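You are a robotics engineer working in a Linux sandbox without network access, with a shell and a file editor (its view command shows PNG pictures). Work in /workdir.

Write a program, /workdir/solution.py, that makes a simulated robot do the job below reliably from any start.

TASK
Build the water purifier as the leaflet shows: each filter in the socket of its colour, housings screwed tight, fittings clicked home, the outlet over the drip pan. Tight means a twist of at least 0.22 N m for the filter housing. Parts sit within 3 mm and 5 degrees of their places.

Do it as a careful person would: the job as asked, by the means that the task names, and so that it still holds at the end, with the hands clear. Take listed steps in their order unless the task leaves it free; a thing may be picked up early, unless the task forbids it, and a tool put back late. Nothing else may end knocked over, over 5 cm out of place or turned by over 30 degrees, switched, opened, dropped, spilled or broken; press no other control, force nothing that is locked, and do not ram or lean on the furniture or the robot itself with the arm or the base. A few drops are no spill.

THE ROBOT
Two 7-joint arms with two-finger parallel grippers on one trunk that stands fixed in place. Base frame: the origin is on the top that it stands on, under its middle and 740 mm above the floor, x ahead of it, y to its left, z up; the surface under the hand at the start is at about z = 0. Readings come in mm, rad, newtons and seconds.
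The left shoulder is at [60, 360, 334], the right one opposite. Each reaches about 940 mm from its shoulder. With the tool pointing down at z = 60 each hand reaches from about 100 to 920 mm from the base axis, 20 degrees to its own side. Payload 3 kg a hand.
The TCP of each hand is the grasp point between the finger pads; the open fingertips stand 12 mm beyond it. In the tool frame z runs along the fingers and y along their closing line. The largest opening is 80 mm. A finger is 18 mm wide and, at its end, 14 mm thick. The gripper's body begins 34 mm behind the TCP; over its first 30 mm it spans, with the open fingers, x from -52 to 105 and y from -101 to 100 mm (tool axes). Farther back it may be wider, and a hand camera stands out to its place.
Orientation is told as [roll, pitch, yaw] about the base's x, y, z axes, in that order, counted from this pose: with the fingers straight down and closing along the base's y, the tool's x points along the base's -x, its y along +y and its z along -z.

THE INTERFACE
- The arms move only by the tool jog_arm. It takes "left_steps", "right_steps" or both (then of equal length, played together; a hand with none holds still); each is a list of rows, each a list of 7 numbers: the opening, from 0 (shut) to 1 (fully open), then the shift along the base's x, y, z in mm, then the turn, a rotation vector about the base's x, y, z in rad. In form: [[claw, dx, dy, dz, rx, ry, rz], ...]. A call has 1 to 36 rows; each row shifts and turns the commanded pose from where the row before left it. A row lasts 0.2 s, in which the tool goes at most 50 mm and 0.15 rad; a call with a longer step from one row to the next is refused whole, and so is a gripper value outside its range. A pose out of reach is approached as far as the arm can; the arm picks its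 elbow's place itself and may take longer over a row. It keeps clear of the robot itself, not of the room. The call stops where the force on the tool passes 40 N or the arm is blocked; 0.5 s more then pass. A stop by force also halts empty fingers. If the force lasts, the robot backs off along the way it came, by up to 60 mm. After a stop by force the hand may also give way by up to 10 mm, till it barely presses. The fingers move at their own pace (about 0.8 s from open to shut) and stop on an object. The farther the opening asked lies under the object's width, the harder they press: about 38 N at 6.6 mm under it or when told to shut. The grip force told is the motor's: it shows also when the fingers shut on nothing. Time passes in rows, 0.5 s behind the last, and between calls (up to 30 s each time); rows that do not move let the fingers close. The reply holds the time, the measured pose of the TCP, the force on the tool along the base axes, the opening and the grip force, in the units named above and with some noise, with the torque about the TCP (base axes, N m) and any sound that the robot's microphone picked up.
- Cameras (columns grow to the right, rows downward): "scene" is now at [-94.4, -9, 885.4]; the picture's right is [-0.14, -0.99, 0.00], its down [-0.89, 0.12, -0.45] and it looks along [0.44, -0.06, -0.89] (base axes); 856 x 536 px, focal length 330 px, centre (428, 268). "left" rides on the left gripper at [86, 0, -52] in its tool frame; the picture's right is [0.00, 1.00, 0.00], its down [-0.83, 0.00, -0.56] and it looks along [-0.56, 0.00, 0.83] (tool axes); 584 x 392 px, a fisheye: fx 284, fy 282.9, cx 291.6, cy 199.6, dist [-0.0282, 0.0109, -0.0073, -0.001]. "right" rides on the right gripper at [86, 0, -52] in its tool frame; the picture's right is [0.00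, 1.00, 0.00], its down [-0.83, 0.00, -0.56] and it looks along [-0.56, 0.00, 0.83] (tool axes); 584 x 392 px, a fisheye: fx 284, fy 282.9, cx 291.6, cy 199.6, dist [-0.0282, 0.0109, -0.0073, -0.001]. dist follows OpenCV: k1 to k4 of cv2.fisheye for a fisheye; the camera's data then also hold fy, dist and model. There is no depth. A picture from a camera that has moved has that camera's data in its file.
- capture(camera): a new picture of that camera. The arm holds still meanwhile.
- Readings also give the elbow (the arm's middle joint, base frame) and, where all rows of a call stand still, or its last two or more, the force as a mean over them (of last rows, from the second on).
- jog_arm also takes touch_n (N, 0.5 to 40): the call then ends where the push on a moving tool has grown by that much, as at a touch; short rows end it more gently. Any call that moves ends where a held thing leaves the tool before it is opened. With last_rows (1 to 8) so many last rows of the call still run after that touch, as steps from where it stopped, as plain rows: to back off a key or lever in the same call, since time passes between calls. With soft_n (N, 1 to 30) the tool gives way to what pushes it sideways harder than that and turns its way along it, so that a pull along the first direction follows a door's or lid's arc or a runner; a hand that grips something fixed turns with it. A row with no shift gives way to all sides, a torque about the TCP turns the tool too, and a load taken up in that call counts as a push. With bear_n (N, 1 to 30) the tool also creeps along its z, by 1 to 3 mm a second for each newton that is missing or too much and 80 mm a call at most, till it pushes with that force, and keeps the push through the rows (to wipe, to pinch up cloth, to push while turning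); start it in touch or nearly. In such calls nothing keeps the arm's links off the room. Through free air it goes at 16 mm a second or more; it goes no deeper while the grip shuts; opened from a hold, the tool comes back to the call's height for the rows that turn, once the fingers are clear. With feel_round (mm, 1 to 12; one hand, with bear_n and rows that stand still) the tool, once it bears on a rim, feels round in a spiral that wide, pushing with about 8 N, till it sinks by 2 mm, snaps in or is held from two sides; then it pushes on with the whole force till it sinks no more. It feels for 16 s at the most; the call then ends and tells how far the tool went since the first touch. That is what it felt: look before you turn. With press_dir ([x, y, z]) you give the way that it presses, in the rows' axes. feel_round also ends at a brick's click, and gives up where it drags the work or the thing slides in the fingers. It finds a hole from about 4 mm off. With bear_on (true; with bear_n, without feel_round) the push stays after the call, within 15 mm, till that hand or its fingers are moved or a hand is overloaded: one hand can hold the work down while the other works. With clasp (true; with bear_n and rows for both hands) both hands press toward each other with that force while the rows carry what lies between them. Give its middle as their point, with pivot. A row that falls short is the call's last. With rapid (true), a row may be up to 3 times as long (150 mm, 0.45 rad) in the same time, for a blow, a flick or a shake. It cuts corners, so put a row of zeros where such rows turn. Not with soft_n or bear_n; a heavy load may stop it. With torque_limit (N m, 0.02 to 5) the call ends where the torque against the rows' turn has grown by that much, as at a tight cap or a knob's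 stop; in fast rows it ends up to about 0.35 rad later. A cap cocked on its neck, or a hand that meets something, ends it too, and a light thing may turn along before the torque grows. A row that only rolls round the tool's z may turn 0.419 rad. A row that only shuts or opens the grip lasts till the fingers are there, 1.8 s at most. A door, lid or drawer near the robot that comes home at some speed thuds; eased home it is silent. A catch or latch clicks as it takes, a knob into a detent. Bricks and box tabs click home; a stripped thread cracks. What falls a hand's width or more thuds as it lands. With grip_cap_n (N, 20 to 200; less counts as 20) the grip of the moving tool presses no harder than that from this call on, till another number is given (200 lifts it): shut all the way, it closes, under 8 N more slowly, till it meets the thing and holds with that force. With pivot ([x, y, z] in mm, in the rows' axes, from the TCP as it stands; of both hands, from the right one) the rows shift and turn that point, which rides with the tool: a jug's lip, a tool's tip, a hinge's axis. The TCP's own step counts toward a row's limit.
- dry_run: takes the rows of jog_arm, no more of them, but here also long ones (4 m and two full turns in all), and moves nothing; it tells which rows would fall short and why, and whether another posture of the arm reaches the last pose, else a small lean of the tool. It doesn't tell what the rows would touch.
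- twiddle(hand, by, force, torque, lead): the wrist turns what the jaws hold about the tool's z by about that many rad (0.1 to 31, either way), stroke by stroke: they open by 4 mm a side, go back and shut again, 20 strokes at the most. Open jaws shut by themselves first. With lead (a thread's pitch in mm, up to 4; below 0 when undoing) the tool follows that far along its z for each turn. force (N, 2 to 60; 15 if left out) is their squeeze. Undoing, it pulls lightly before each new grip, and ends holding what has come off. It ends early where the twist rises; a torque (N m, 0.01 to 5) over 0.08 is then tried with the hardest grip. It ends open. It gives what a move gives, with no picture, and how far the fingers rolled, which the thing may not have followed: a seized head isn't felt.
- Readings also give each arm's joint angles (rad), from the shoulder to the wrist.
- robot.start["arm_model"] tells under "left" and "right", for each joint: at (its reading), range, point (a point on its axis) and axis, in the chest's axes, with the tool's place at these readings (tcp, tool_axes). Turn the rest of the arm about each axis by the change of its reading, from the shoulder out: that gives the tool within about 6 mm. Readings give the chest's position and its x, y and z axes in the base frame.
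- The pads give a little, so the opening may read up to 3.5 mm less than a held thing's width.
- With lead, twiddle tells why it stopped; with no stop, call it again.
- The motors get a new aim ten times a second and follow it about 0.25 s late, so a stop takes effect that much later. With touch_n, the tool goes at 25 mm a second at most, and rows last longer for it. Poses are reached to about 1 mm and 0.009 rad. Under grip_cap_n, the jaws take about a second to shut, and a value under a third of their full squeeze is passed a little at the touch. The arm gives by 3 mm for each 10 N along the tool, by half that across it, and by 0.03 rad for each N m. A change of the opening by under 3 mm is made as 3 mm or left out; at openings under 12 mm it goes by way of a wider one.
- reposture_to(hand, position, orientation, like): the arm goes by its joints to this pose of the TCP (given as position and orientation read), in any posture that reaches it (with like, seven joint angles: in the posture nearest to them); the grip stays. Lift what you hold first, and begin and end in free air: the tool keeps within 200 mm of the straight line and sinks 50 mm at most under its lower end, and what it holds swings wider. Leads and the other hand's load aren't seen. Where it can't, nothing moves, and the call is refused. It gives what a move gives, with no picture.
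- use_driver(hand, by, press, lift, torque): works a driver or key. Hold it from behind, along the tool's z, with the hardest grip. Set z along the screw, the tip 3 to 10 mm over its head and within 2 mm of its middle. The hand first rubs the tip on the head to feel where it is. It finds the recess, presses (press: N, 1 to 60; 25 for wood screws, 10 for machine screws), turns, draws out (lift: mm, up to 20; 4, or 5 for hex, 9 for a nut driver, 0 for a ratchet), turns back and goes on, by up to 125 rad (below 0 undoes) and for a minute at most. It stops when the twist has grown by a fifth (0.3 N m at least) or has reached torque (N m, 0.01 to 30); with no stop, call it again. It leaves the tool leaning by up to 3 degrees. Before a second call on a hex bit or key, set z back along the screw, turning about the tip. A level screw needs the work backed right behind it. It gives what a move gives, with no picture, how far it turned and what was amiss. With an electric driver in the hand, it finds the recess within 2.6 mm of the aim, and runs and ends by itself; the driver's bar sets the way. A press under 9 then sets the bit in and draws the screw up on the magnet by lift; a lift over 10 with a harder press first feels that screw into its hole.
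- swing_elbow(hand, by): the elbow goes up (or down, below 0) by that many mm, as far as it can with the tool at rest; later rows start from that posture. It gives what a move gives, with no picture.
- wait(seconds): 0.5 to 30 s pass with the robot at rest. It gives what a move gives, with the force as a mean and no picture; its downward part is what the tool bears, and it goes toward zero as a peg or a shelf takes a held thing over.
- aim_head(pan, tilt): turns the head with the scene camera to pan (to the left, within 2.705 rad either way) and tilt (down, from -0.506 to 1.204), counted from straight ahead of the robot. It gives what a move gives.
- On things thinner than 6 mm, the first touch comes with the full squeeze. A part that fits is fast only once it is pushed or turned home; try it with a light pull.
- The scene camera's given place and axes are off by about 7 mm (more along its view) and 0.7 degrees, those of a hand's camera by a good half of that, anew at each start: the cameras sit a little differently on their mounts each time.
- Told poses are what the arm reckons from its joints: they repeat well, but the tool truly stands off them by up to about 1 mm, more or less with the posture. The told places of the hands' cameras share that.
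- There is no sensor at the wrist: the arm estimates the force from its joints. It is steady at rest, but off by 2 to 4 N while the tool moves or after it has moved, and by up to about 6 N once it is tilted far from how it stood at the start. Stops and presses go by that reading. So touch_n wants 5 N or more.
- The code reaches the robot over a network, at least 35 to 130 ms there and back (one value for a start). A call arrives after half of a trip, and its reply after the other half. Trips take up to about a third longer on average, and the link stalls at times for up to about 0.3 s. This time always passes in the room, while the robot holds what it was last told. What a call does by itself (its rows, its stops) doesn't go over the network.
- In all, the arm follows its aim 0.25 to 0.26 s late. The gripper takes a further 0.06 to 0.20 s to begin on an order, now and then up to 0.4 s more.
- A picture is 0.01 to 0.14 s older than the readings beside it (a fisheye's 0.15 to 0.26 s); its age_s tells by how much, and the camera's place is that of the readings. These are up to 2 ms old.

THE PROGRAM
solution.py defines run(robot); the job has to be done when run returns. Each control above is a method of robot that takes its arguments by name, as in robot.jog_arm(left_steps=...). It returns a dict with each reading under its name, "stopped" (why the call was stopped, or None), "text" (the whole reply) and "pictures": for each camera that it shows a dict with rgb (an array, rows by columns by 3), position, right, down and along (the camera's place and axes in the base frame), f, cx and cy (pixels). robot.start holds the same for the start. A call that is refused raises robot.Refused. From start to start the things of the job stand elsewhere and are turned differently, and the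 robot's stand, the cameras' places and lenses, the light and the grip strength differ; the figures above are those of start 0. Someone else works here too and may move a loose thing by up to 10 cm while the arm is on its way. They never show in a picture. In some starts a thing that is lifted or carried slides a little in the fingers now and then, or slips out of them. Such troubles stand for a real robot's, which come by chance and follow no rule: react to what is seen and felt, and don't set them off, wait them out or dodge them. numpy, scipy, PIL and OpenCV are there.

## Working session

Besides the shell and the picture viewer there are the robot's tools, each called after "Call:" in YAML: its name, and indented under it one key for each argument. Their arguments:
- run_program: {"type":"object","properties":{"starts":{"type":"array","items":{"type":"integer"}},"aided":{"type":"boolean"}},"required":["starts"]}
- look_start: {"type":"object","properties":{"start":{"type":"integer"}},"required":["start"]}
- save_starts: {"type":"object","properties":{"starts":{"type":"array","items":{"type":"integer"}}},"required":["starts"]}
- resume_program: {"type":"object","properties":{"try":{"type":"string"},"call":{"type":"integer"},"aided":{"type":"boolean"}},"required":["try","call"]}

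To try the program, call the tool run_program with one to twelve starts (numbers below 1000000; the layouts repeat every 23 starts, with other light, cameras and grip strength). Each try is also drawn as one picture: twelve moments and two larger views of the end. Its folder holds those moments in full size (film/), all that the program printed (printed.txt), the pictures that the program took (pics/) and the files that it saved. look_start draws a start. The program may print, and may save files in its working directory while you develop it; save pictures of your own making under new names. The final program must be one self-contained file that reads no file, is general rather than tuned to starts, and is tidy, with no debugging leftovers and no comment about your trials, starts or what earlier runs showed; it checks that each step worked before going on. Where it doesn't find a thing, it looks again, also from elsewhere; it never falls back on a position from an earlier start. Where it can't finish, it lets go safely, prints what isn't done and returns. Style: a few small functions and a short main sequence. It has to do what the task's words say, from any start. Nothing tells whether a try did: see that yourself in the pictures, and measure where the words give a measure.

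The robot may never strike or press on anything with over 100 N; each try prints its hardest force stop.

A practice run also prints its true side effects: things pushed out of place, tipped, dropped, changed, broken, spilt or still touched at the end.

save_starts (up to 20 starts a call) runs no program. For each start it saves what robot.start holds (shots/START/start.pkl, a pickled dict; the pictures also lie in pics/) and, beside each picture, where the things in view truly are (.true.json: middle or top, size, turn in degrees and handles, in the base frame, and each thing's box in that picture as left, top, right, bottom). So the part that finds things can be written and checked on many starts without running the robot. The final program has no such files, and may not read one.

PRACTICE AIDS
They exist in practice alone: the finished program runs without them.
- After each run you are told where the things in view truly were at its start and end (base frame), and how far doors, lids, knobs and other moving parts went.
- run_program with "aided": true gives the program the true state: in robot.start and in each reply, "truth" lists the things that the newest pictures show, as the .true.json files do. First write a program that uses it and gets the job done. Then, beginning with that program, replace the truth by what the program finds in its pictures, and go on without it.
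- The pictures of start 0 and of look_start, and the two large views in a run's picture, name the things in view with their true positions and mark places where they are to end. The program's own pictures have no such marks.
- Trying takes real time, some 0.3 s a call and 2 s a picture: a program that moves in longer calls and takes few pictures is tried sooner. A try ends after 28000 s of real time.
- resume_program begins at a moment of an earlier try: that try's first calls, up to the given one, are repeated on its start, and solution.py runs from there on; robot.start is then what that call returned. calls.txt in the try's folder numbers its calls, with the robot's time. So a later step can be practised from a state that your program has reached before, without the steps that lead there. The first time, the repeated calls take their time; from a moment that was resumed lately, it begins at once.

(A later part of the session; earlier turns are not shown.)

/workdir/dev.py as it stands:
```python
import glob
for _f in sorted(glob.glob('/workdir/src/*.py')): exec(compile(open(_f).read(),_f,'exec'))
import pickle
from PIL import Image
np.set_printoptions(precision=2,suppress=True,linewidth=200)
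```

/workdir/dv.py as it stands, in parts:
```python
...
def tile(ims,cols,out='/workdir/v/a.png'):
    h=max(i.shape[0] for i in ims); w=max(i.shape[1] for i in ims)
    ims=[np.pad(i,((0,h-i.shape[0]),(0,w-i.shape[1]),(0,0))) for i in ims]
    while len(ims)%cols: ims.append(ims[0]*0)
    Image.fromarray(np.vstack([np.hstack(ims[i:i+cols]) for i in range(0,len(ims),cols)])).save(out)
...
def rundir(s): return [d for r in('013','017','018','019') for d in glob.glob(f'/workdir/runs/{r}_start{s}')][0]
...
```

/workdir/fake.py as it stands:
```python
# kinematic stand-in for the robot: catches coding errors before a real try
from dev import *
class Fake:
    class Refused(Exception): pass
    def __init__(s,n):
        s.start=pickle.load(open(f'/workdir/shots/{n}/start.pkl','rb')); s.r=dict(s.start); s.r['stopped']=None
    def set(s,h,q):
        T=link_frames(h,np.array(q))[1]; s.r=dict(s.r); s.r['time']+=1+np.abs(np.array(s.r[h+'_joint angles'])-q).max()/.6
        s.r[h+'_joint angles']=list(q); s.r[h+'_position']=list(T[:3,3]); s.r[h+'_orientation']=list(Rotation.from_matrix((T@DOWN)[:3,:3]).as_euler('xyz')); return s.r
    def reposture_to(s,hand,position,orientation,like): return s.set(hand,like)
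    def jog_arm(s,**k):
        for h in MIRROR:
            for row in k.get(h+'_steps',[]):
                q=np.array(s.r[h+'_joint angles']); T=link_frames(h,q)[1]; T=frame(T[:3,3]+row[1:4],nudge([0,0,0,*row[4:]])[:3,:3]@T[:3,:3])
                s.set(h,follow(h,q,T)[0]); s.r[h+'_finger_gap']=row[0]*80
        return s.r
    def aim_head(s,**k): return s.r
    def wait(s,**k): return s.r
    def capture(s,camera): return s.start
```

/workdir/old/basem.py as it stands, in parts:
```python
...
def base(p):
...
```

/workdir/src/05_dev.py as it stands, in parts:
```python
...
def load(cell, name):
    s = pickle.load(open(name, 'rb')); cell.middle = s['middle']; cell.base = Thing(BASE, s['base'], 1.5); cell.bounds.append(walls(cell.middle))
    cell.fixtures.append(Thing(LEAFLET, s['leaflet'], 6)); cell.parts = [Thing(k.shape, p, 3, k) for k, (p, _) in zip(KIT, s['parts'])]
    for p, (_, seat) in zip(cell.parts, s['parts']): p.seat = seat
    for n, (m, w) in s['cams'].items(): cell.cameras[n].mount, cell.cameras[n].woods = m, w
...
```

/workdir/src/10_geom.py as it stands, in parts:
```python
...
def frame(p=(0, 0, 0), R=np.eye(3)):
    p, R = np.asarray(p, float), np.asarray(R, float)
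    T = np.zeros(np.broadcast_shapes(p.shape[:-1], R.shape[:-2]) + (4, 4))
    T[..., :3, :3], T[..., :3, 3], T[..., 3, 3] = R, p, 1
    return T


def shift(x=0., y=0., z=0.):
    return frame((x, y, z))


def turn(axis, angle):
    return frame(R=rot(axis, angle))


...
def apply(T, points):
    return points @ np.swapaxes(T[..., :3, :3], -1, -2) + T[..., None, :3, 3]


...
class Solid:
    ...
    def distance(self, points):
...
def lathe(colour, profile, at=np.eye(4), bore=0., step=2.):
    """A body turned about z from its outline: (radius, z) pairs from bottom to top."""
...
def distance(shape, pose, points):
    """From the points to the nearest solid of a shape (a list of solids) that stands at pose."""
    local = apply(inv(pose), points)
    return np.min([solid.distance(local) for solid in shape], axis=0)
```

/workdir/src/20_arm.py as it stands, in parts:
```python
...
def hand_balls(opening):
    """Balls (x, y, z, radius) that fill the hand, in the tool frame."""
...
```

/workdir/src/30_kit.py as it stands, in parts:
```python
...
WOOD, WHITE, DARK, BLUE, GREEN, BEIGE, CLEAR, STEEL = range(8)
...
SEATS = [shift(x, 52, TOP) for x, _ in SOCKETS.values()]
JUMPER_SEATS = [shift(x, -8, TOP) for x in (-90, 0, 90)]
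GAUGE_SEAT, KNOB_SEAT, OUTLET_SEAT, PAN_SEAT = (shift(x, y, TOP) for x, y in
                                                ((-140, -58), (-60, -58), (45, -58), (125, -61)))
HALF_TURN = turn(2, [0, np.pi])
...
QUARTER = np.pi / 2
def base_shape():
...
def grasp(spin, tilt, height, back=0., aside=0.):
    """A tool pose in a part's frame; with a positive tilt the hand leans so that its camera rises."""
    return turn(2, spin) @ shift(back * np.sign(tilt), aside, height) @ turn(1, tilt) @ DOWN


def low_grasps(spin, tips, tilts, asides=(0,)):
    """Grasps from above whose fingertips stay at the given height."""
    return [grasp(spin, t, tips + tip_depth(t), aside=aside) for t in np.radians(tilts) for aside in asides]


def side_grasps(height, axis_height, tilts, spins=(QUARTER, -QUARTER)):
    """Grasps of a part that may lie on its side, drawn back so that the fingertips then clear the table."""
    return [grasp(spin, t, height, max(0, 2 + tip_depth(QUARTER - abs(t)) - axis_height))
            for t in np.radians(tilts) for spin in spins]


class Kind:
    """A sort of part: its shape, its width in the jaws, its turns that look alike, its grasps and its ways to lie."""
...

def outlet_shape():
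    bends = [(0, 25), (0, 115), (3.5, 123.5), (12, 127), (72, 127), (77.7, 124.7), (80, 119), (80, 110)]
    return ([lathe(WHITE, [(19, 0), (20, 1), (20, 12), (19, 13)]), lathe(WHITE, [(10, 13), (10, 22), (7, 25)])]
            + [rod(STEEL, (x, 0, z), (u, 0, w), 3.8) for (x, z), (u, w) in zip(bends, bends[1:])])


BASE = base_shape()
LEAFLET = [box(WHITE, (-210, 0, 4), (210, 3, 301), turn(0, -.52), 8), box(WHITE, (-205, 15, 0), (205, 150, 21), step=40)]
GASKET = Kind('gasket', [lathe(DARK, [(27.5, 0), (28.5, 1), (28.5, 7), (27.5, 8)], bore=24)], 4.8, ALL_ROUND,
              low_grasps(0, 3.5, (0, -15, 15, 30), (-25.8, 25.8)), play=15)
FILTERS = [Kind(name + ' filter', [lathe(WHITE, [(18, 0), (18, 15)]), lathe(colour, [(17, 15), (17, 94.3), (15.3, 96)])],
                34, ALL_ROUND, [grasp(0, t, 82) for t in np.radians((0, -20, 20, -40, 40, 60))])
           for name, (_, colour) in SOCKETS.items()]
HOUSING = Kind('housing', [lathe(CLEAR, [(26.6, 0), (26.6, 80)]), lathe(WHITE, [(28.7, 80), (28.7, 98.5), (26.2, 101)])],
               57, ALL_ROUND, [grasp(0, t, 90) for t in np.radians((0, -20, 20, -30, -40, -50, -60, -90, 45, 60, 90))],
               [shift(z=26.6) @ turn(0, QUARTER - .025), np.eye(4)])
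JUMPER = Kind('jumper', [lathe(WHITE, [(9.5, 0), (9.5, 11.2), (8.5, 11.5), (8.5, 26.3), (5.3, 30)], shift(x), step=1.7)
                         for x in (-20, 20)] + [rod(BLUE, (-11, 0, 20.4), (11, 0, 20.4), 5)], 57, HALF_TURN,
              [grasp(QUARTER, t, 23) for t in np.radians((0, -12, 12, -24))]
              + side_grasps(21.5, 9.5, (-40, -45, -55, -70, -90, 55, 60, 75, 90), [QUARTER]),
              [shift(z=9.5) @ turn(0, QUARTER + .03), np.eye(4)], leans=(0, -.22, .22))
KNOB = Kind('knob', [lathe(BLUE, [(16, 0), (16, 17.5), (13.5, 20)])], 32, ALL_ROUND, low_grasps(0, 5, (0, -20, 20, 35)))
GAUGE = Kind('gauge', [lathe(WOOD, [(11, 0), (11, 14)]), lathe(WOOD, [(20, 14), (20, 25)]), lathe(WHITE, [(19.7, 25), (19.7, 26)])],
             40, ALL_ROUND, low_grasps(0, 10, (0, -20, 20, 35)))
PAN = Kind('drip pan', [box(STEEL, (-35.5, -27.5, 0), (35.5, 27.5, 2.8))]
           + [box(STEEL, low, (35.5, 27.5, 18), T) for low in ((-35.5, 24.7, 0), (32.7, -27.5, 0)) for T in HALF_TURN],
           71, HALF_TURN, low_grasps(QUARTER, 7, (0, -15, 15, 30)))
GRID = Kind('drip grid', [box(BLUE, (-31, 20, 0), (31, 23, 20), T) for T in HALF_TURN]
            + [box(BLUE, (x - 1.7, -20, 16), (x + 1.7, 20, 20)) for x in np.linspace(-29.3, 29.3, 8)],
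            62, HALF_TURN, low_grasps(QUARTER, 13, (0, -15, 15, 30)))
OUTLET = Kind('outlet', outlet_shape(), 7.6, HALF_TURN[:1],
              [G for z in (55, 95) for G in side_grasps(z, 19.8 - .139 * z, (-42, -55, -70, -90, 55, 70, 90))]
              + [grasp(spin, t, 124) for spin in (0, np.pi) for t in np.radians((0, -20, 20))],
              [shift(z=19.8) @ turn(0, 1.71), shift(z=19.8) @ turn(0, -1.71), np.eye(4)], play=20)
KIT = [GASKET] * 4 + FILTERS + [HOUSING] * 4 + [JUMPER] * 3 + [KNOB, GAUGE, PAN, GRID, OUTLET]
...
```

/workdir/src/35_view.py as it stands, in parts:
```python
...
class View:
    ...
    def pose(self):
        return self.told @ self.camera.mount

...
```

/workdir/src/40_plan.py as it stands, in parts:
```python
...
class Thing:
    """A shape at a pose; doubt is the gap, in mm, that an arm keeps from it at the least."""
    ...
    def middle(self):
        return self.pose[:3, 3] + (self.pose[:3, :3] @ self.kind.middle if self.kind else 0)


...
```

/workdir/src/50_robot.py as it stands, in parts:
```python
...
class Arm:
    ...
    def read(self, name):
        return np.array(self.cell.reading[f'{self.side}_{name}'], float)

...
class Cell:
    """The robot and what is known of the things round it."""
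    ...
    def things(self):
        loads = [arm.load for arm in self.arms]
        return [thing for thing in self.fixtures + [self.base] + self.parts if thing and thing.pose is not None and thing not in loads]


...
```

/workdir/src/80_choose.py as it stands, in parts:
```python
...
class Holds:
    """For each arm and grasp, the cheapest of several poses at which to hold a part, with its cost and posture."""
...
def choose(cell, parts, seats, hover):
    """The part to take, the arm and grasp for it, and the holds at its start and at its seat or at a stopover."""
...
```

View /workdir/v/a.png

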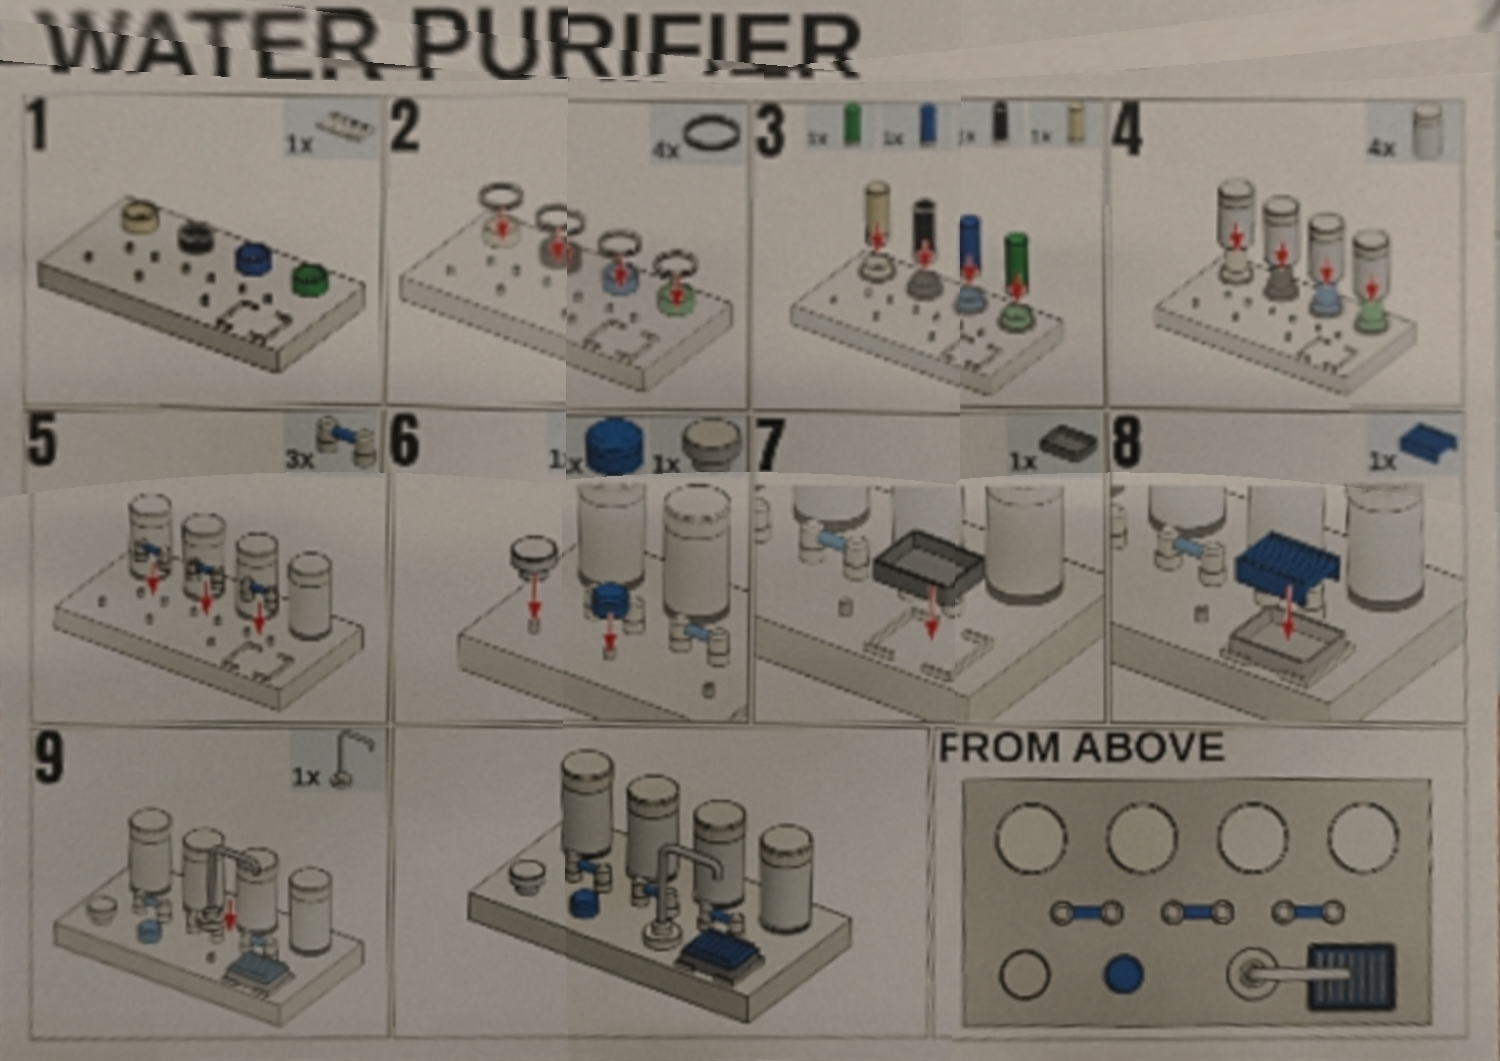

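```bash
cd /workdir && python - <<'EOF'
import re
p='src/30_kit.py'; s=open(p).read()
a=s.index("def outlet_shape"); b=s.index("BASE = base_shape()")
s=s[:a]+'''def outlet_shape():
    bends = [(0, 26), (0, 111.5), (4.2, 121.8), (14.5, 126), (68, 126), (73, 124), (75, 119), (75, 109)]
    return ([lathe(WHITE, [(20.1, 0), (21.1, 1), (21.1, 12), (20.1, 13)]), lathe(WHITE, [(11, 13), (11, 23), (8, 26)])]
            + [rod(STEEL, (x, 0, z), (u, 0, w), 3.7) for (x, z), (u, w) in zip(bends, bends[1:])])


'''+s[b:]
s=s.replace("62, HALF_TURN, low_grasps(QUARTER, 13,","62, HALF_TURN, low_grasps(QUARTER, 14,")
s=s.replace("Kind('outlet', outlet_shape(), 7.6,","Kind('outlet', outlet_shape(), 9,").replace("19.8 - .139 * z","21.7 - .125 * z")
s=s.replace("[shift(z=19.8) @ turn(0, 1.71), shift(z=19.8) @ turn(0, -1.71), np.eye(4)]","[shift(z=21.7) @ turn(0, 1.695), shift(z=21.7) @ turn(0, -1.695), np.eye(4)]")
open(p,'w').write(s)
EOF
cat > t21.py <<'EOF'
from dv import *
import sys,time,dev
from fake import Fake
dev.log=lambda *a,**k:None
SEQ=[(GASKET,s,20.5,60) for s in SEATS]+[(f,s,0,70) for f,s in zip(FILTERS,SEATS)]+[(HOUSING,s@shift(z=8),10,110) for s in SEATS]+[(JUMPER,s,0,60) for s in JUMPER_SEATS]+[(GAUGE,GAUGE_SEAT,0,60),(KNOB,KNOB_SEAT,0,60),(PAN,PAN_SEAT,0,60),(GRID,PAN_SEAT@shift(z=4),3,60),(OUTLET,OUTLET_SEAT,0,60)]
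for st in map(int,sys.argv[1:]):
    cell=Cell(Fake(st)); load(cell,rundir(st)+'/state.pkl'); t0=time.time(); out=[]
    o=cell.parts[-1]
    if o.pose[2,2]<.5:
        rest=OUTLET.rests[0 if o.pose[2,1]>0 else 1]; R=o.pose[:3,:3]@rest[:3,:3].T; o.pose=frame(o.pose[:3,3]*(1,1,0),rot(2,np.arctan2(R[1,0],R[0,0])))@rest
    for kind,seat,drop,hover in SEQ:
        w=kind.name.split()[-1][:3]+':'
        for n in range(3):
            try: part,hold,a,b,home=choose(cell,[p for p in cell.parts if p.kind is kind and p.seat is None],cell.base.pose@seat@shift(z=drop)@kind.alike,hover)
            except Trouble as e:
                part=[p for p in cell.parts if p.kind is kind and p.seat is None][0]; w+='!!!!%s'%part.middle[:2].round()
                part.seat=seat; part.pose=cell.base.pose@seat; part.doubt=2; break
            G=kind.grasps[hold[1]]; w+='%s%.0f(%.0f,%.0f)'%('RL'[hold[0]],np.degrees(np.arctan2(G[2,0],-G[2,2])),a.costs[hold],b.costs[hold])
            part.pose=b.poses[hold]
            if home: part.seat=seat; part.pose=part.pose@shift(z=-drop); part.doubt=2; break
            if part.pose[2,2]>.9: part.pose=frame(part.pose[:3,3],rot(2,np.arctan2(part.pose[1,0],part.pose[0,0])))
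        out.append(w)
    print(st,'%.0fs'%(time.time()-t0),' '.join(out),flush=True)
EOF
ls shots | tr '\n' ' '; export OMP_NUM_THREADS=1 OPENBLAS_NUM_THREADS=1; (python t21.py 0 1 2 3 4 5 6 7 8 9 10 11 > tmp/a.txt 2>&1 &  python t21.py 12 13 14 15 16 17 18 19 20 21 22 > tmp/b.txt 2>&1; wait); cat tmp/a.txt tmp/b.txt
```

```text
0 1 10 11 12 13 14 15 16 17 18 19 2 20 21 22 23 24 25 3 4 5 6 7 8 9 0 24s gas:R15(0,0) gas:L15(0,0) gas:L30(1,0) gas:R30(2,0) fil:L0(0,0) fil:R0(0,0) fil:R20(0,0) fil:R20(0,0) hou:L-40(1,1) hou:R-40(1,1) hou:R-50(1,1) hou:R-90(4,1) jum:R-55(1,3) jum:R60(2,1)L0(0,1) jum:!!!![127. 208.] gau:!!!![ 177. -373.] kno:L20(0,0) pan:R0(1,7) gri:L15(0,0) out:L70(1,0)L0(0,0)
1 22s gas:L15(0,0) gas:L15(0,0) gas:L30(3,0) gas:L-15(10,2) fil:R40(0,0) fil:R20(1,0) fil:L20(0,0) fil:R40(0,0) hou:L-30(0,1) hou:R-50(0,1) hou:L-40(1,1) hou:L-90(0,1) jum:L-55(1,1) jum:!!!![527. 305.] jum:!!!![ 289. -397.] gau:L-20(1,1) kno:L20(0,0) pan:R15(0,1) gri:R15(0,1) out:L-55(1,1)R0(0,0)
2 25s gas:R15(0,0) gas:R15(0,0) gas:R15(0,0) gas:L30(0,0) fil:R20(0,0) fil:R-20(1,0) fil:R20(0,0) fil:L0(0,0) hou:R-30(0,1) hou:R-30(1,1) hou:L-40(1,1) hou:!!!![165. 190.] jum:R60(3,1) jum:!!!![664. 174.] jum:!!!![ 23. 195.] gau:L20(1,0) kno:R20(0,0) pan:L0(1,1) gri:L15(0,0) out:L70(1,0)L20(0,0)
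3 24s gas:R15(0,0) gas:R15(0,0) gas:L15(0,0) gas:L30(2,0) fil:R20(0,0) fil:R0(0,0) fil:L0(0,0) fil:R20(0,0) hou:R-30(1,1) hou:R-30(1,1) hou:L90(0,2) hou:!!!![ 68. 202.] jum:L60(1,1) jum:R-45(1,3) jum:!!!![169.  43.] gau:R35(0,0) kno:L20(2,0) pan:L15(0,0) gri:L15(0,0) out:L-55(0,1)L0(0,0)
4 30s gas:L30(0,0) gas:L30(0,0) gas:L15(0,0) gas:R-15(1,0) fil:L20(0,0) fil:L20(0,0) fil:L20(0,0) fil:L0(0,0) hou:R-30(0,0) hou:L-40(0,1) hou:!!!![502. 153.] hou:!!!![478. 355.] jum:L-45(1,0)R0(0,1) jum:L-45(1,0)R-12(0,0) jum:L-45(1,3) gau:R20(0,1) kno:L-20(1,4) pan:R-15(0,1) gri:R0(0,0) out:L-55(0,1)R0(1,0)
5 33s gas:L30(0,0) gas:L15(0,0) gas:R15(1,0) gas:!!!![118. 467.] fil:L20(0,0) fil:L20(0,0) fil:R-40(1,0) fil:L0(0,0) hou:R-40(1,0) hou:L60(6,0) hou:L90(1,1)R0(0,0) hou:R-90(1,1) jum:L-45(1,0)R0(0,1) jum:L-45(1,0)R0(0,1) jum:R-70(2,1)L-45(1,3) gau:R20(0,1) kno:R20(0,0) pan:R15(0,0) gri:R0(1,0) out:L-55(1,1)R0(1,0)
6 26s gas:R15(0,0) gas:L15(0,0) gas:L15(0,0) gas:R30(1,0) fil:L40(1,0) fil:R20(0,0) fil:L0(0,0) fil:L0(0,0) hou:R-30(0,1) hou:L-30(0,1) hou:R-40(0,1) hou:!!!![179. 474.] jum:R-70(1,1)R60(1,1) jum:!!!![103. 225.] jum:!!!![ 152. -486.] gau:L35(1,1) kno:L20(0,0) pan:R15(0,1) gri:L15(0,0) out:L-55(1,1)L0(0,0)
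7 26s gas:L30(0,0) gas:R-15(1,0) gas:L30(1,0) gas:L15(6,0) fil:L20(0,0) fil:L20(0,0) fil:L20(0,0) fil:L-20(1,1) hou:R-30(0,0) hou:L-30(1,1) hou:L-60(1,1) hou:L-90(1,1) jum:L-45(1,1)R0(0,1) jum:L60(1,0)R0(0,1) jum:!!!![508. 442.] gau:R20(1,1) kno:L-20(3,4) pan:R15(0,0) gri:L15(0,2) out:L-55(1,1)R0(1,0)
8 26s gas:L15(1,0) gas:R30(0,0) gas:R30(1,0) gas:R30(1,0) fil:L40(1,0) fil:R-20(1,0) fil:L0(0,0) fil:L0(0,0) hou:R-30(1,1) hou:L-30(0,1) hou:R-30(1,1) hou:!!!![ 153. -234.] jum:R60(4,1) jum:L-40(3,0)L-12(1,1) jum:!!!![ 487. -273.] gau:R35(2,0) kno:R20(0,0) pan:!!!![ 591. -379.] gri:L15(0,0) out:L-55(1,1)L20(0,0)
9 24s gas:L15(0,0) gas:R15(1,0) gas:R30(3,0) gas:L-15(3,0) fil:L20(0,0) fil:R0(1,0) fil:R-40(1,0) fil:L0(1,0) hou:R-30(1,0) hou:L-40(0,1) hou:L-50(1,1) hou:!!!![589. 331.] jum:L-45(1,3) jum:L60(1,1) jum:L-70(1,1)R-55(1,3) gau:!!!![ 187. -451.] kno:L20(0,0) pan:!!!![ 634. -247.] gri:L30(1,1) out:L-55(2,1)L0(0,0)
10 19s gas:L15(0,0) gas:R15(0,0) gas:L15(1,0) gas:R30(1,0) fil:L20(1,0) fil:L40(1,0) fil:R-40(1,1) fil:L0(0,0) hou:L20(0,0) hou:L-30(0,1) hou:R-40(0,1) hou:L60(3,0) jum:L-45(1,3) jum:L60(2,1) jum:!!!![186. 459.] gau:R0(0,0) kno:R20(0,0) pan:L15(0,0) gri:L15(0,0) out:L70(1,0)R-20(0,1)
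11 25s gas:L15(0,0) gas:L15(1,0) gas:L15(1,0) gas:R-15(1,0) fil:R0(0,0) fil:L20(0,0) fil:L20(0,0) fil:L-20(1,0) hou:R-30(0,0) hou:L-40(0,1) hou:L-40(4,1) hou:L-90(5,1) jum:R-40(1,1)R0(0,1) jum:!!!![421. 396.] jum:!!!![246. 380.] gau:R20(0,0) kno:L20(0,3) pan:L15(0,0) gri:L15(0,0) out:L-55(2,1)L20(0,0)
12 25s gas:L15(0,0) gas:L15(0,0) gas:L15(0,0) gas:L-15(6,1) fil:R-20(1,0) fil:L20(0,1) fil:L20(0,0) fil:L0(0,0) hou:L60(1,0) hou:L-60(2,1) hou:L-60(3,1) hou:L90(3,0) jum:L-45(1,0)R0(0,1) jum:L-45(1,0)R-12(1,0) jum:L-40(2,3) gau:R20(0,0) kno:R20(0,0) pan:!!!![515. 161.] gri:!!!![512. 389.] out:L70(3,1)R0(1,0)
13 32s gas:L15(0,0) gas:L15(0,0) gas:L15(1,0) gas:!!!![180. 412.] fil:R-20(1,0) fil:R-40(1,0) fil:L60(1,0) fil:L20(0,0) hou:L20(0,0) hou:R-30(1,0) hou:R-30(0,0) hou:!!!![501. 460.] jum:L60(2,0)R0(0,1) jum:!!!![159.  -7.] jum:!!!![182. 567.] gau:R20(2,1) kno:R20(1,0) pan:R15(0,0) gri:L15(0,2) out:L70(1,1)R0(1,0)
14 22s gas:L15(0,0) gas:R15(1,0) gas:L30(1,0) gas:R30(1,0) fil:R20(0,0) fil:R20(0,0) fil:R0(0,0) fil:L-40(1,0) hou:L-40(0,1) hou:R-60(0,1) hou:R-30(0,1) hou:!!!![586. 353.] jum:L-40(1,3) jum:L60(5,1) jum:!!!![ 279. -372.] gau:R0(0,0) kno:R20(0,0) pan:R0(0,2) gri:L15(0,0) out:L-55(1,1)L0(0,0)
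15 33s gas:L30(0,0) gas:L30(0,0) gas:L15(1,0) gas:L30(1,0) fil:L20(0,0) fil:L20(0,0) fil:L20(0,0) fil:L20(0,0) hou:R-40(1,0) hou:R-60(1,1) hou:!!!![384. 501.] hou:!!!![620. 533.] jum:L60(2,1)R0(0,1) jum:L-40(1,0)R0(0,1) jum:L-70(2,1)L-40(1,3) gau:R20(0,1) kno:R20(1,0) pan:R15(0,0) gri:!!!![493. 209.] out:L-55(1,1)R0(1,0)
16 22s gas:R15(0,0) gas:L30(0,0) gas:L-15(1,0) gas:R-15(5,1) fil:L20(0,0) fil:R20(0,0) fil:R20(1,0) fil:L0(0,0) hou:R-30(0,1) hou:R-40(0,1) hou:R-50(0,1) hou:!!!![207. 418.] jum:R60(2,1) jum:L-55(1,1)L60(1,1) jum:!!!![591. 229.] gau:R35(0,0) kno:R20(0,0) pan:R-15(1,2) gri:L0(0,0) out:L-70(1,1)L0(0,0)
17 28s gas:R15(0,0) gas:R15(0,0) gas:R-15(1,1) gas:L30(1,0) fil:R0(0,0) fil:R20(1,0) fil:L0(0,0) fil:R20(0,0) hou:L-30(0,1) hou:L-60(1,1) hou:R90(0,0) hou:!!!![ 571. -297.] jum:L-45(1,1)R0(0,1) jum:R75(1,1)R-40(1,4) jum:!!!![ 285. -267.] gau:L35(0,2) kno:L20(0,1) pan:L15(0,0) gri:L15(0,0) out:L70(1,0)L20(0,0)
18 20s gas:R15(0,0) gas:L15(0,0) gas:L30(1,0) gas:R30(1,0) fil:R0(0,0) fil:R20(1,0) fil:R20(0,0) fil:R20(1,0) hou:R-30(0,0) hou:L-30(0,1) hou:L90(1,1) hou:!!!![642. 340.] jum:L-45(2,3) jum:L60(3,1) jum:!!!![ 141. -146.] gau:L20(1,2) kno:R0(0,0) pan:L15(0,0) gri:L15(0,0) out:L70(1,1)L0(0,0)
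19 30s gas:L15(0,0) gas:L15(1,0) gas:R15(1,0) gas:R30(2,0) fil:R0(0,0) fil:L20(0,0) fil:L20(0,0) fil:R0(0,0) hou:L-50(1,1) hou:L60(3,0) hou:!!!![499.  71.] hou:L-90(0,1) jum:L-40(1,0)R0(0,1) jum:R-55(1,1)R60(1,1) jum:R75(1,1)L-55(1,3) gau:R20(0,0) kno:R20(1,0) pan:!!!![491. 187.] gri:L15(1,0) out:L70(1,0)L20(0,0)
20 20s gas:L15(0,0) gas:R15(1,0) gas:L15(1,0) gas:!!!![166. 432.] fil:R0(0,0) fil:R0(0,0) fil:L20(0,0) fil:L-20(1,0) hou:R-60(1,1) hou:L-50(3,1) hou:L90(1,1) hou:!!!![ 218. -377.] jum:R60(1,1) jum:L60(2,1) jum:R-70(1,1)R-55(1,3) gau:R20(0,0) kno:R0(0,0) pan:L0(1,1) gri:L15(1,0) out:L70(1,0)R0(0,0)
21 37s gas:R15(0,1) gas:R15(0,0) gas:L15(1,0) gas:L30(1,0) fil:R-40(1,0) fil:L20(0,0) fil:R0(0,0) fil:R0(0,0) hou:L-40(0,1) hou:L-50(0,1) hou:R90(1,2) hou:!!!![ 175. -209.] jum:L75(1,1)R-45(1,1)R0(0,1) jum:L-70(1,1)L-45(1,0)R0(0,1) jum:!!!![506. 393.] gau:R20(1,1) kno:L-20(1,4) pan:R30(1,1) gri:L15(0,2) out:L-55(1,1)R0(1,0)
22 26s gas:L15(0,0) gas:L15(1,0) gas:L30(0,0) gas:!!!![137. 456.] fil:L20(0,0) fil:L40(1,0) fil:L20(0,0) fil:R20(0,0) hou:L-30(0,1) hou:L-30(0,1) hou:L-30(0,1) hou:L-30(0,1) jum:R-45(1,1)R0(0,1) jum:L-45(1,0)R-12(0,0) jum:L-45(1,5) gau:R20(0,1) kno:R20(0,0) pan:R15(0,0) gri:L15(3,2) out:L-55(1,1)R0(1,0)
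```

```bash
cd /workdir && cat > t22.py <<'EOF'
from dv import *
import sys,time,dev
from fake import Fake
dev.log=lambda *a,**k:None
from PIL import ImageDraw
def plan_view(cell,st,sc=.42):
    im=Image.new('RGB',(int(1500*sc),int(900*sc)),(120,85,55)); d=ImageDraw.Draw(im)
    px=lambda p:np.c_[(cell.middle[1]+750-p[:,1])*sc,(cell.middle[0]+450-p[:,0])*sc]
    col=[(160,160,160),(240,240,240),(20,20,20),(40,90,220),(20,160,40),(220,200,150),(180,200,200),(130,130,140)]
    for t in cell.bounds[2:4]+cell.things():
        for s in t.shape:
            h=cv2.convexHull(px(apply(t.pose,s.edges[:,:3])).astype(np.float32))[:,0]
            d.polygon([tuple(x) for x in h],fill=col[s.colour] if t not in cell.bounds else None,outline=(0,0,0))
    d.text((5,5),str(st),fill=(255,255,0)); return np.array(im)
if __name__=='__main__':
    ims=[]
    for st in map(int,sys.argv[1:]):
        cell=Cell(Fake(st)); load(cell,rundir(st)+'/state.pkl'); ims.append(plan_view(cell,st))
    tile(ims,3)
EOF
python t22.py 0 1 2 3 4 6 7 8 9 11 12 15
```

```text
(no output)
```

View /workdir/v/a.png

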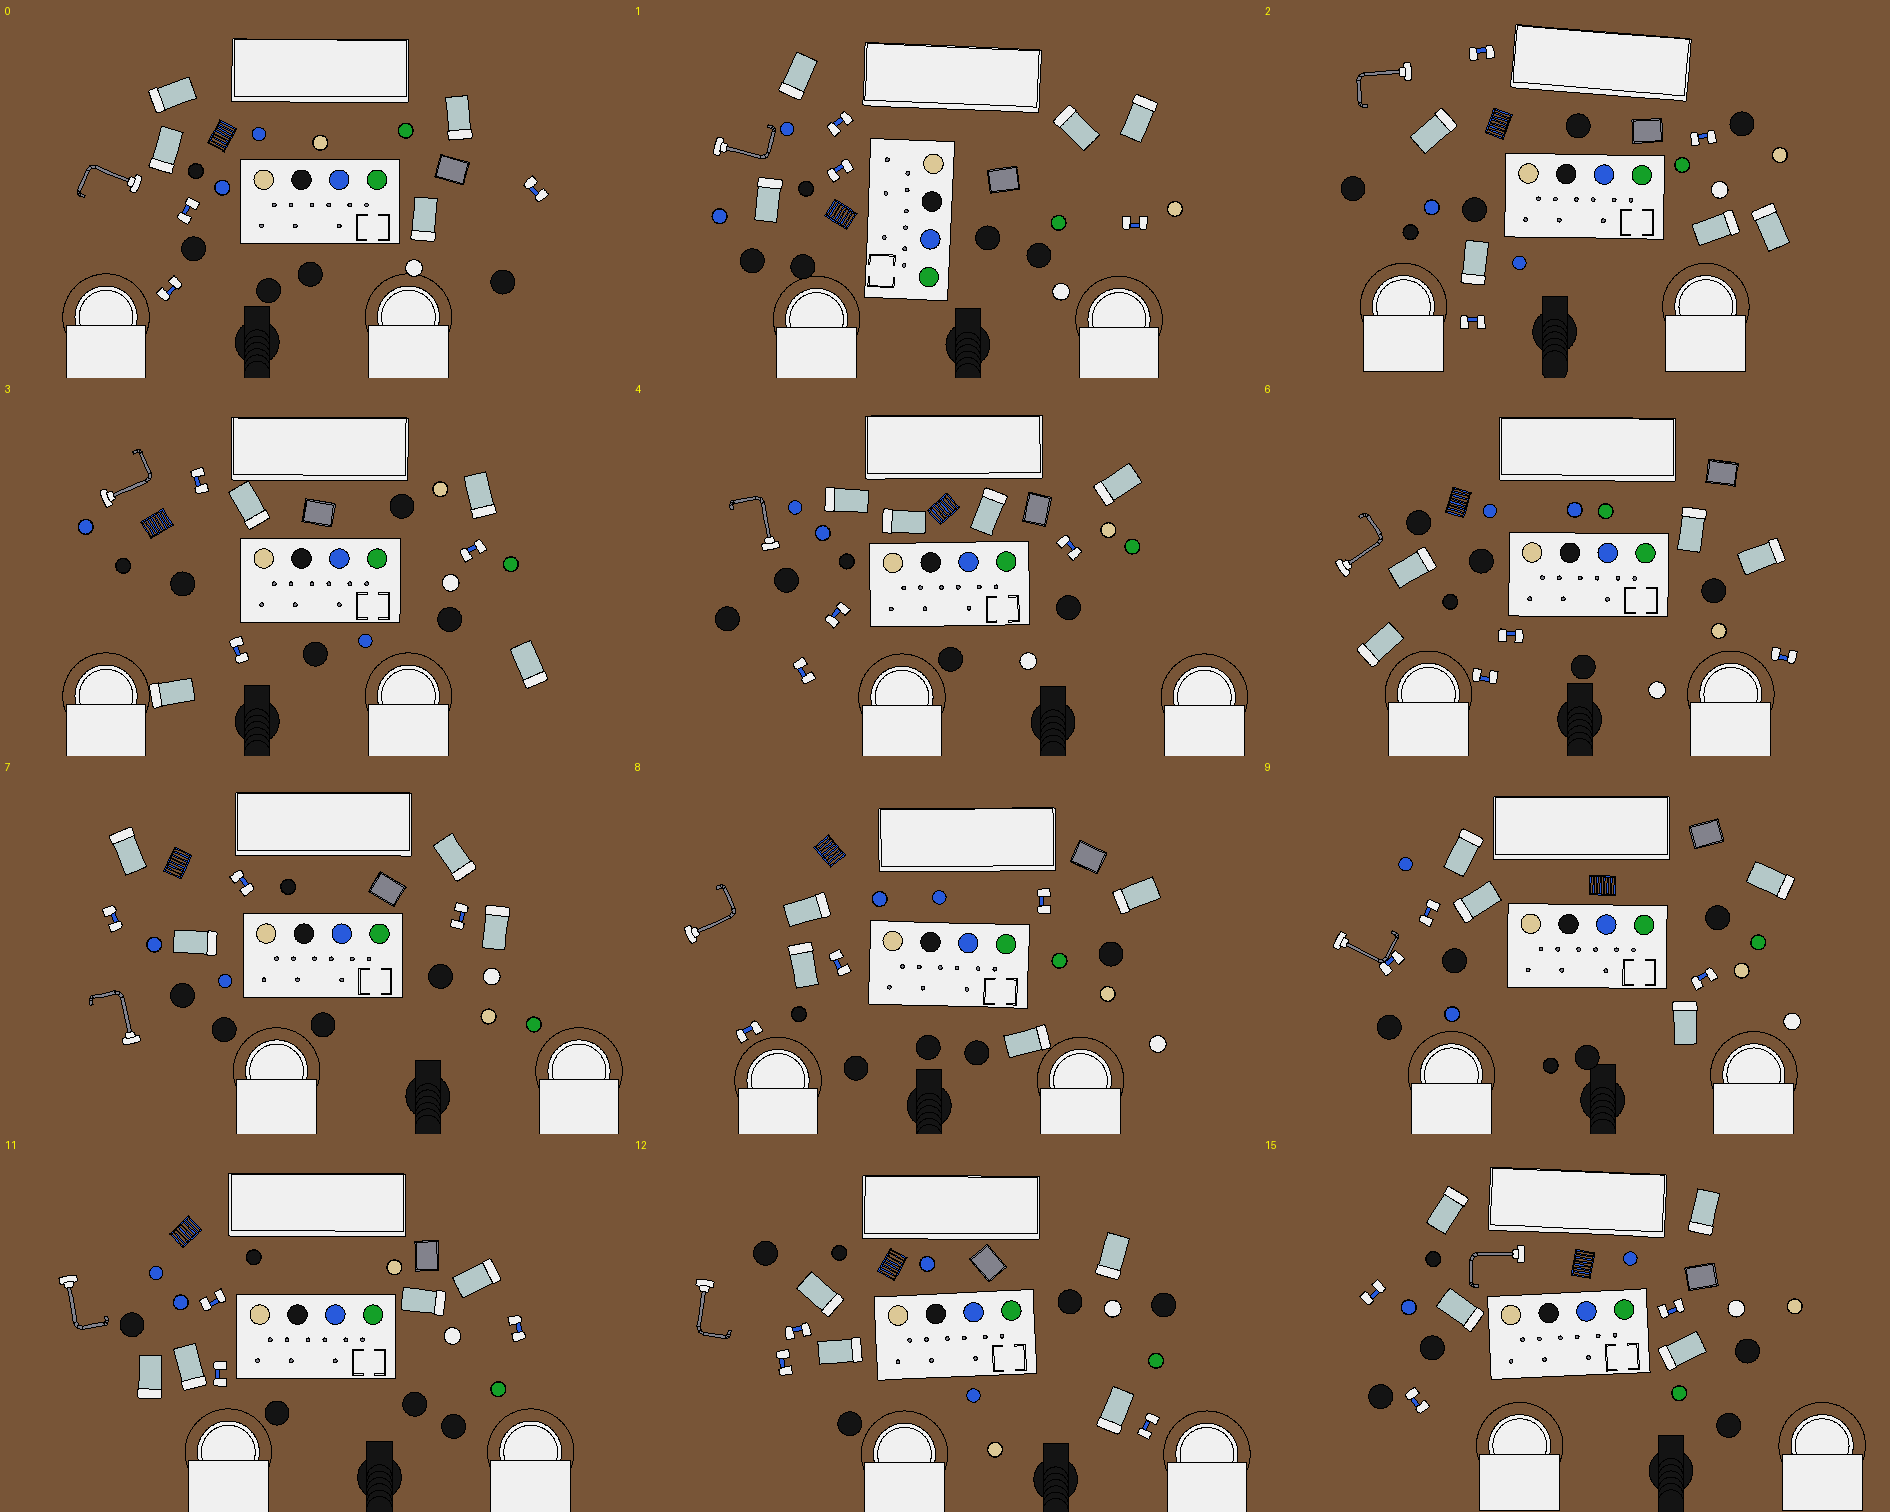

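```bash
cd /workdir && cat > t23.py <<'EOF'
from dv import *
import sys,time,dev
from fake import Fake
dev.log=lambda *a,**k:None
def regrasp(kind,G):
    hand=hand_balls(kind.opening); kind.grasps=np.array([g for g in G if (distance(kind.shape,inv(g),hand[:,:3])>hand[:,3]+1).all()])
T=list(range(-35,56,5))
regrasp(GASKET,low_grasps(0,3.5,T,(-25.8,25.8)))
regrasp(KNOB,low_grasps(0,5,T)); regrasp(GAUGE,low_grasps(0,10,T)+low_grasps(0,15,T))
regrasp(PAN,low_grasps(QUARTER,7,T)+low_grasps(0,7,T)); regrasp(GRID,low_grasps(QUARTER,14,T)+low_grasps(0,14,T))
regrasp(HOUSING,[grasp(0,t,h) for t in np.radians(range(-150,151,15)) for h in(90,50)])
regrasp(JUMPER,side_grasps(21.5,9.5,list(range(-135,-35,10))+list(range(45,140,10)),[QUARTER]))
def desc(kind,G): return '%.0f/%.0f%s'%(np.degrees(np.arctan2(np.cross(G[:3,1],[0,0,1])@G[:3,2]*-1,-G[2,2])),G[2,3],'x' if abs(G[0,1])>.7 else 'y')
def test(cell,p,hover=60):
    h=Holds(cell,p,p.pose@p.kind.alike,hover); return h.costs
for st in map(int,sys.argv[1:]):
    cell=Cell(Fake(st)); load(cell,rundir(st)+'/state.pkl'); parts=cell.parts
    ghosts=[Thing(HOUSING.shape,cell.base.pose@s@shift(z=8),2) for s in SEATS]
    for i,p in enumerate(parts[:-1]):
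        later=[o for o in parts[i:] if o.kind is not p.kind or o is p]
        cell.parts=later+(ghosts if i>=8 else [])
        c=test(cell,p); n=np.isfinite(c).any(0).sum()
        if n>6 or n>1 and p.kind in FILTERS: continue
        out=[]
        for tag,ps in (('ghost',cell.parts),('now',parts),('bare',[p])):
            cell.parts=ps; c=test(cell,p).min(0); k=np.argsort(c)[:3]
            out.append('%s %d:'%(tag,np.isfinite(c).sum())+','.join(desc(p.kind,p.kind.grasps[j])+'(%.0f)'%c[j] for j in k if np.isfinite(c[j])))
        print(st,p.kind.name,p.middle[:2].round(),' | '.join(out),flush=True)
EOF
export OMP_NUM_THREADS=1 OPENBLAS_NUM_THREADS=1; (python t23.py 0 1 2 3 4 5 6 7 8 9 10 11 > tmp/a.txt 2>&1 &  python t23.py 12 13 14 15 16 17 18 19 20 21 22 > tmp/b.txt 2>&1; wait); cat tmp/a.txt tmp/b.txt
```

```text
0 housing [ 293. -398.] ghost 4:-90/90y(2),-90/50y(3),90/50y(3) | now 4:-90/90y(2),-90/50y(3),90/50y(3) | bare 4:-90/90y(2),-90/50y(3),90/50y(3)
0 jumper [127. 208.] ghost 0: | now 0: | bare 0:
0 gauge [ 177. -373.] ghost 0: | now 0: | bare 0:
1 jumper [527. 305.] ghost 2:135/22x(2),125/22x(2) | now 2:135/22x(2),125/22x(2) | bare 2:135/22x(2),125/22x(2)
2 jumper [664. 174.] ghost 0: | now 0: | bare 0:
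2 jumper [ 23. 195.] ghost 0: | now 0: | bare 0:
2 drip pan [ 478. -221.] ghost 6:30/22x(0),25/22x(0),5/20x(0) | now 8:30/22x(0),25/22x(0),20/21x(0) | bare 8:30/22x(0),25/22x(0),20/21x(0)
3 housing [ 68. 202.] ghost 1:-105/50y(1) | now 1:-105/50y(1) | bare 1:-105/50y(1)
3 jumper [169.  43.] ghost 0: | now 0: | bare 0:
3 knob [ 192. -258.] ghost 6:-10/18y(1),-5/18y(1),15/19y(1) | now 6:-10/18y(1),-5/18y(1),15/19y(1) | bare 6:-10/18y(1),-5/18y(1),15/19y(1)
4 housing [478. 355.] ghost 0: | now 5:90/90y(1),-90/90y(1),-75/90y(1) | bare 6:90/90y(1),-90/90y(1),-75/90y(1)
5 gasket [118. 467.] ghost 5:55/18y(2),55/18y(2),50/18y(3) | now 5:55/18y(2),55/18y(2),50/18y(3) | bare 5:55/18y(2),55/18y(2),50/18y(3)
5 housing [509. 145.] ghost 4:105/50y(0),-90/90y(0),-75/50y(0) | now 8:105/50y(0),105/90y(0),90/50y(0) | bare 8:105/50y(0),105/90y(0),90/50y(0)
6 housing [179. 474.] ghost 0: | now 0: | bare 0:
6 jumper [103. 225.] ghost 0: | now 0: | bare 0:
6 jumper [ 152. -486.] ghost 2:135/22x(4),-115/22x(7) | now 2:135/22x(4),-115/22x(7) | bare 2:135/22x(4),-115/22x(7)
7 jumper [508. 442.] ghost 2:-95/22x(2),95/22x(3) | now 6:-105/22x(1),105/22x(1),115/22x(1) | bare 6:-105/22x(1),105/22x(1),115/22x(1)
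8 housing [ 153. -234.] ghost 0: | now 0: | bare 0:
8 jumper [ 487. -273.] ghost 0: | now 0: | bare 0:
8 jumper [176. 430.] ghost 2:-45/22x(3),75/22x(6) | now 2:-45/22x(3),75/22x(6) | bare 2:-45/22x(3),75/22x(6)
9 housing [589. 331.] ghost 6:-75/50y(0),-90/50y(0),-105/50y(0) | now 6:-75/50y(0),-90/50y(0),-105/50y(0) | bare 6:-75/50y(0),-90/50y(0),-105/50y(0)
9 drip grid [511.   1.] ghost 2:5/27x(1),30/29x(1) | now 8:20/28x(0),15/28x(0),10/27x(0) | bare 8:20/28x(0),15/28x(0),10/27x(0)
10 jumper [186. 459.] ghost 0: | now 0: | bare 0:
11 housing [263. 452.] ghost 4:-90/50y(2),-90/90y(3),90/50y(3) | now 2:-90/50y(2),90/50y(3) | bare 4:-90/50y(2),90/50y(3),-90/90y(3)
11 jumper [246. 380.] ghost 0: | now 0: | bare 0:
12 jumper [ 127. -220.] ghost 4:65/22x(1),75/22x(1),-45/22x(1) | now 0: | bare 4:65/22x(1),75/22x(1),-45/22x(1)
12 drip pan [515. 161.] ghost 2:5/20y(1),-0/19y(1) | now 9:-5/20y(0),-0/19y(0),5/20y(0) | bare 9:-5/20y(0),-0/19y(0),5/20y(0)
13 gasket [180. 412.] ghost 1:-20/18y(5) | now 1:-20/18y(5) | bare 1:-20/18y(5)
13 membrane filter [107. 501.] ghost 1:60/82y(1) | now 1:60/82y(1) | bare 1:60/82y(1)
13 housing [501. 460.] ghost 4:105/50y(0),-90/50y(0),-105/50y(0) | now 4:105/50y(0),-90/50y(0),-105/50y(0) | bare 4:105/50y(0),-90/50y(0),-105/50y(0)
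13 jumper [159.  -7.] ghost 6:135/22x(1),125/22x(1),-115/22x(1) | now 5:135/22x(1),125/22x(1),-115/22x(1) | bare 6:135/22x(1),125/22x(1),-115/22x(1)
14 housing [586. 353.] ghost 6:-75/50y(0),-90/50y(0),-105/90y(0) | now 6:-75/50y(0),-90/50y(0),-105/90y(0) | bare 6:-75/50y(0),-90/50y(0),-105/90y(0)
15 housing [384. 501.] ghost 6:105/50y(0),-105/50y(1),-90/50y(1) | now 6:105/50y(0),90/50y(0),-105/50y(1) | bare 6:105/50y(0),90/50y(0),-105/50y(1)
15 jumper [386.  -1.] ghost 4:-75/22x(1),75/22x(1),-65/22x(2) | now 1:-75/22x(1) | bare 4:-75/22x(1),75/22x(1),-65/22x(2)
16 housing [207. 418.] ghost 0: | now 0: | bare 0:
17 housing [ 571. -297.] ghost 6:-90/50y(0),-105/50y(0),-75/50y(1) | now 6:-90/50y(0),-75/50y(1),-105/50y(1) | bare 6:-90/50y(0),-105/50y(0),-75/50y(1)
18 housing [642. 340.] ghost 0: | now 0: | bare 0:
19 housing [499.  71.] ghost 5:105/50y(0),-105/90y(0),-75/50y(0) | now 8:105/50y(0),105/90y(0),90/50y(0) | bare 8:105/50y(0),105/90y(0),90/50y(0)
19 jumper [148. 225.] ghost 2:-55/22x(1),-65/22x(2) | now 2:-55/22x(1),-65/22x(2) | bare 2:-55/22x(1),-65/22x(2)
19 jumper [211. 517.] ghost 6:-45/22x(1),-55/22x(2),-65/22x(3) | now 0: | bare 6:-45/22x(1),-55/22x(2),-65/22x(3)
20 housing [ 218. -377.] ghost 0: | now 0: | bare 0:
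21 jumper [506. 393.] ghost 0: | now 0: | bare 0:
22 gasket [137. 456.] ghost 1:-25/18y(9) | now 1:-25/18y(9) | bare 6:55/18y(2),50/18y(2),55/18y(2)
22 housing [515. 415.] ghost 4:-45/90y(0),-30/90y(0),-60/90y(1) | now 2:-60/90y(2),60/90y(2) | bare 4:-30/90y(0),-45/90y(0),-60/90y(1)
```

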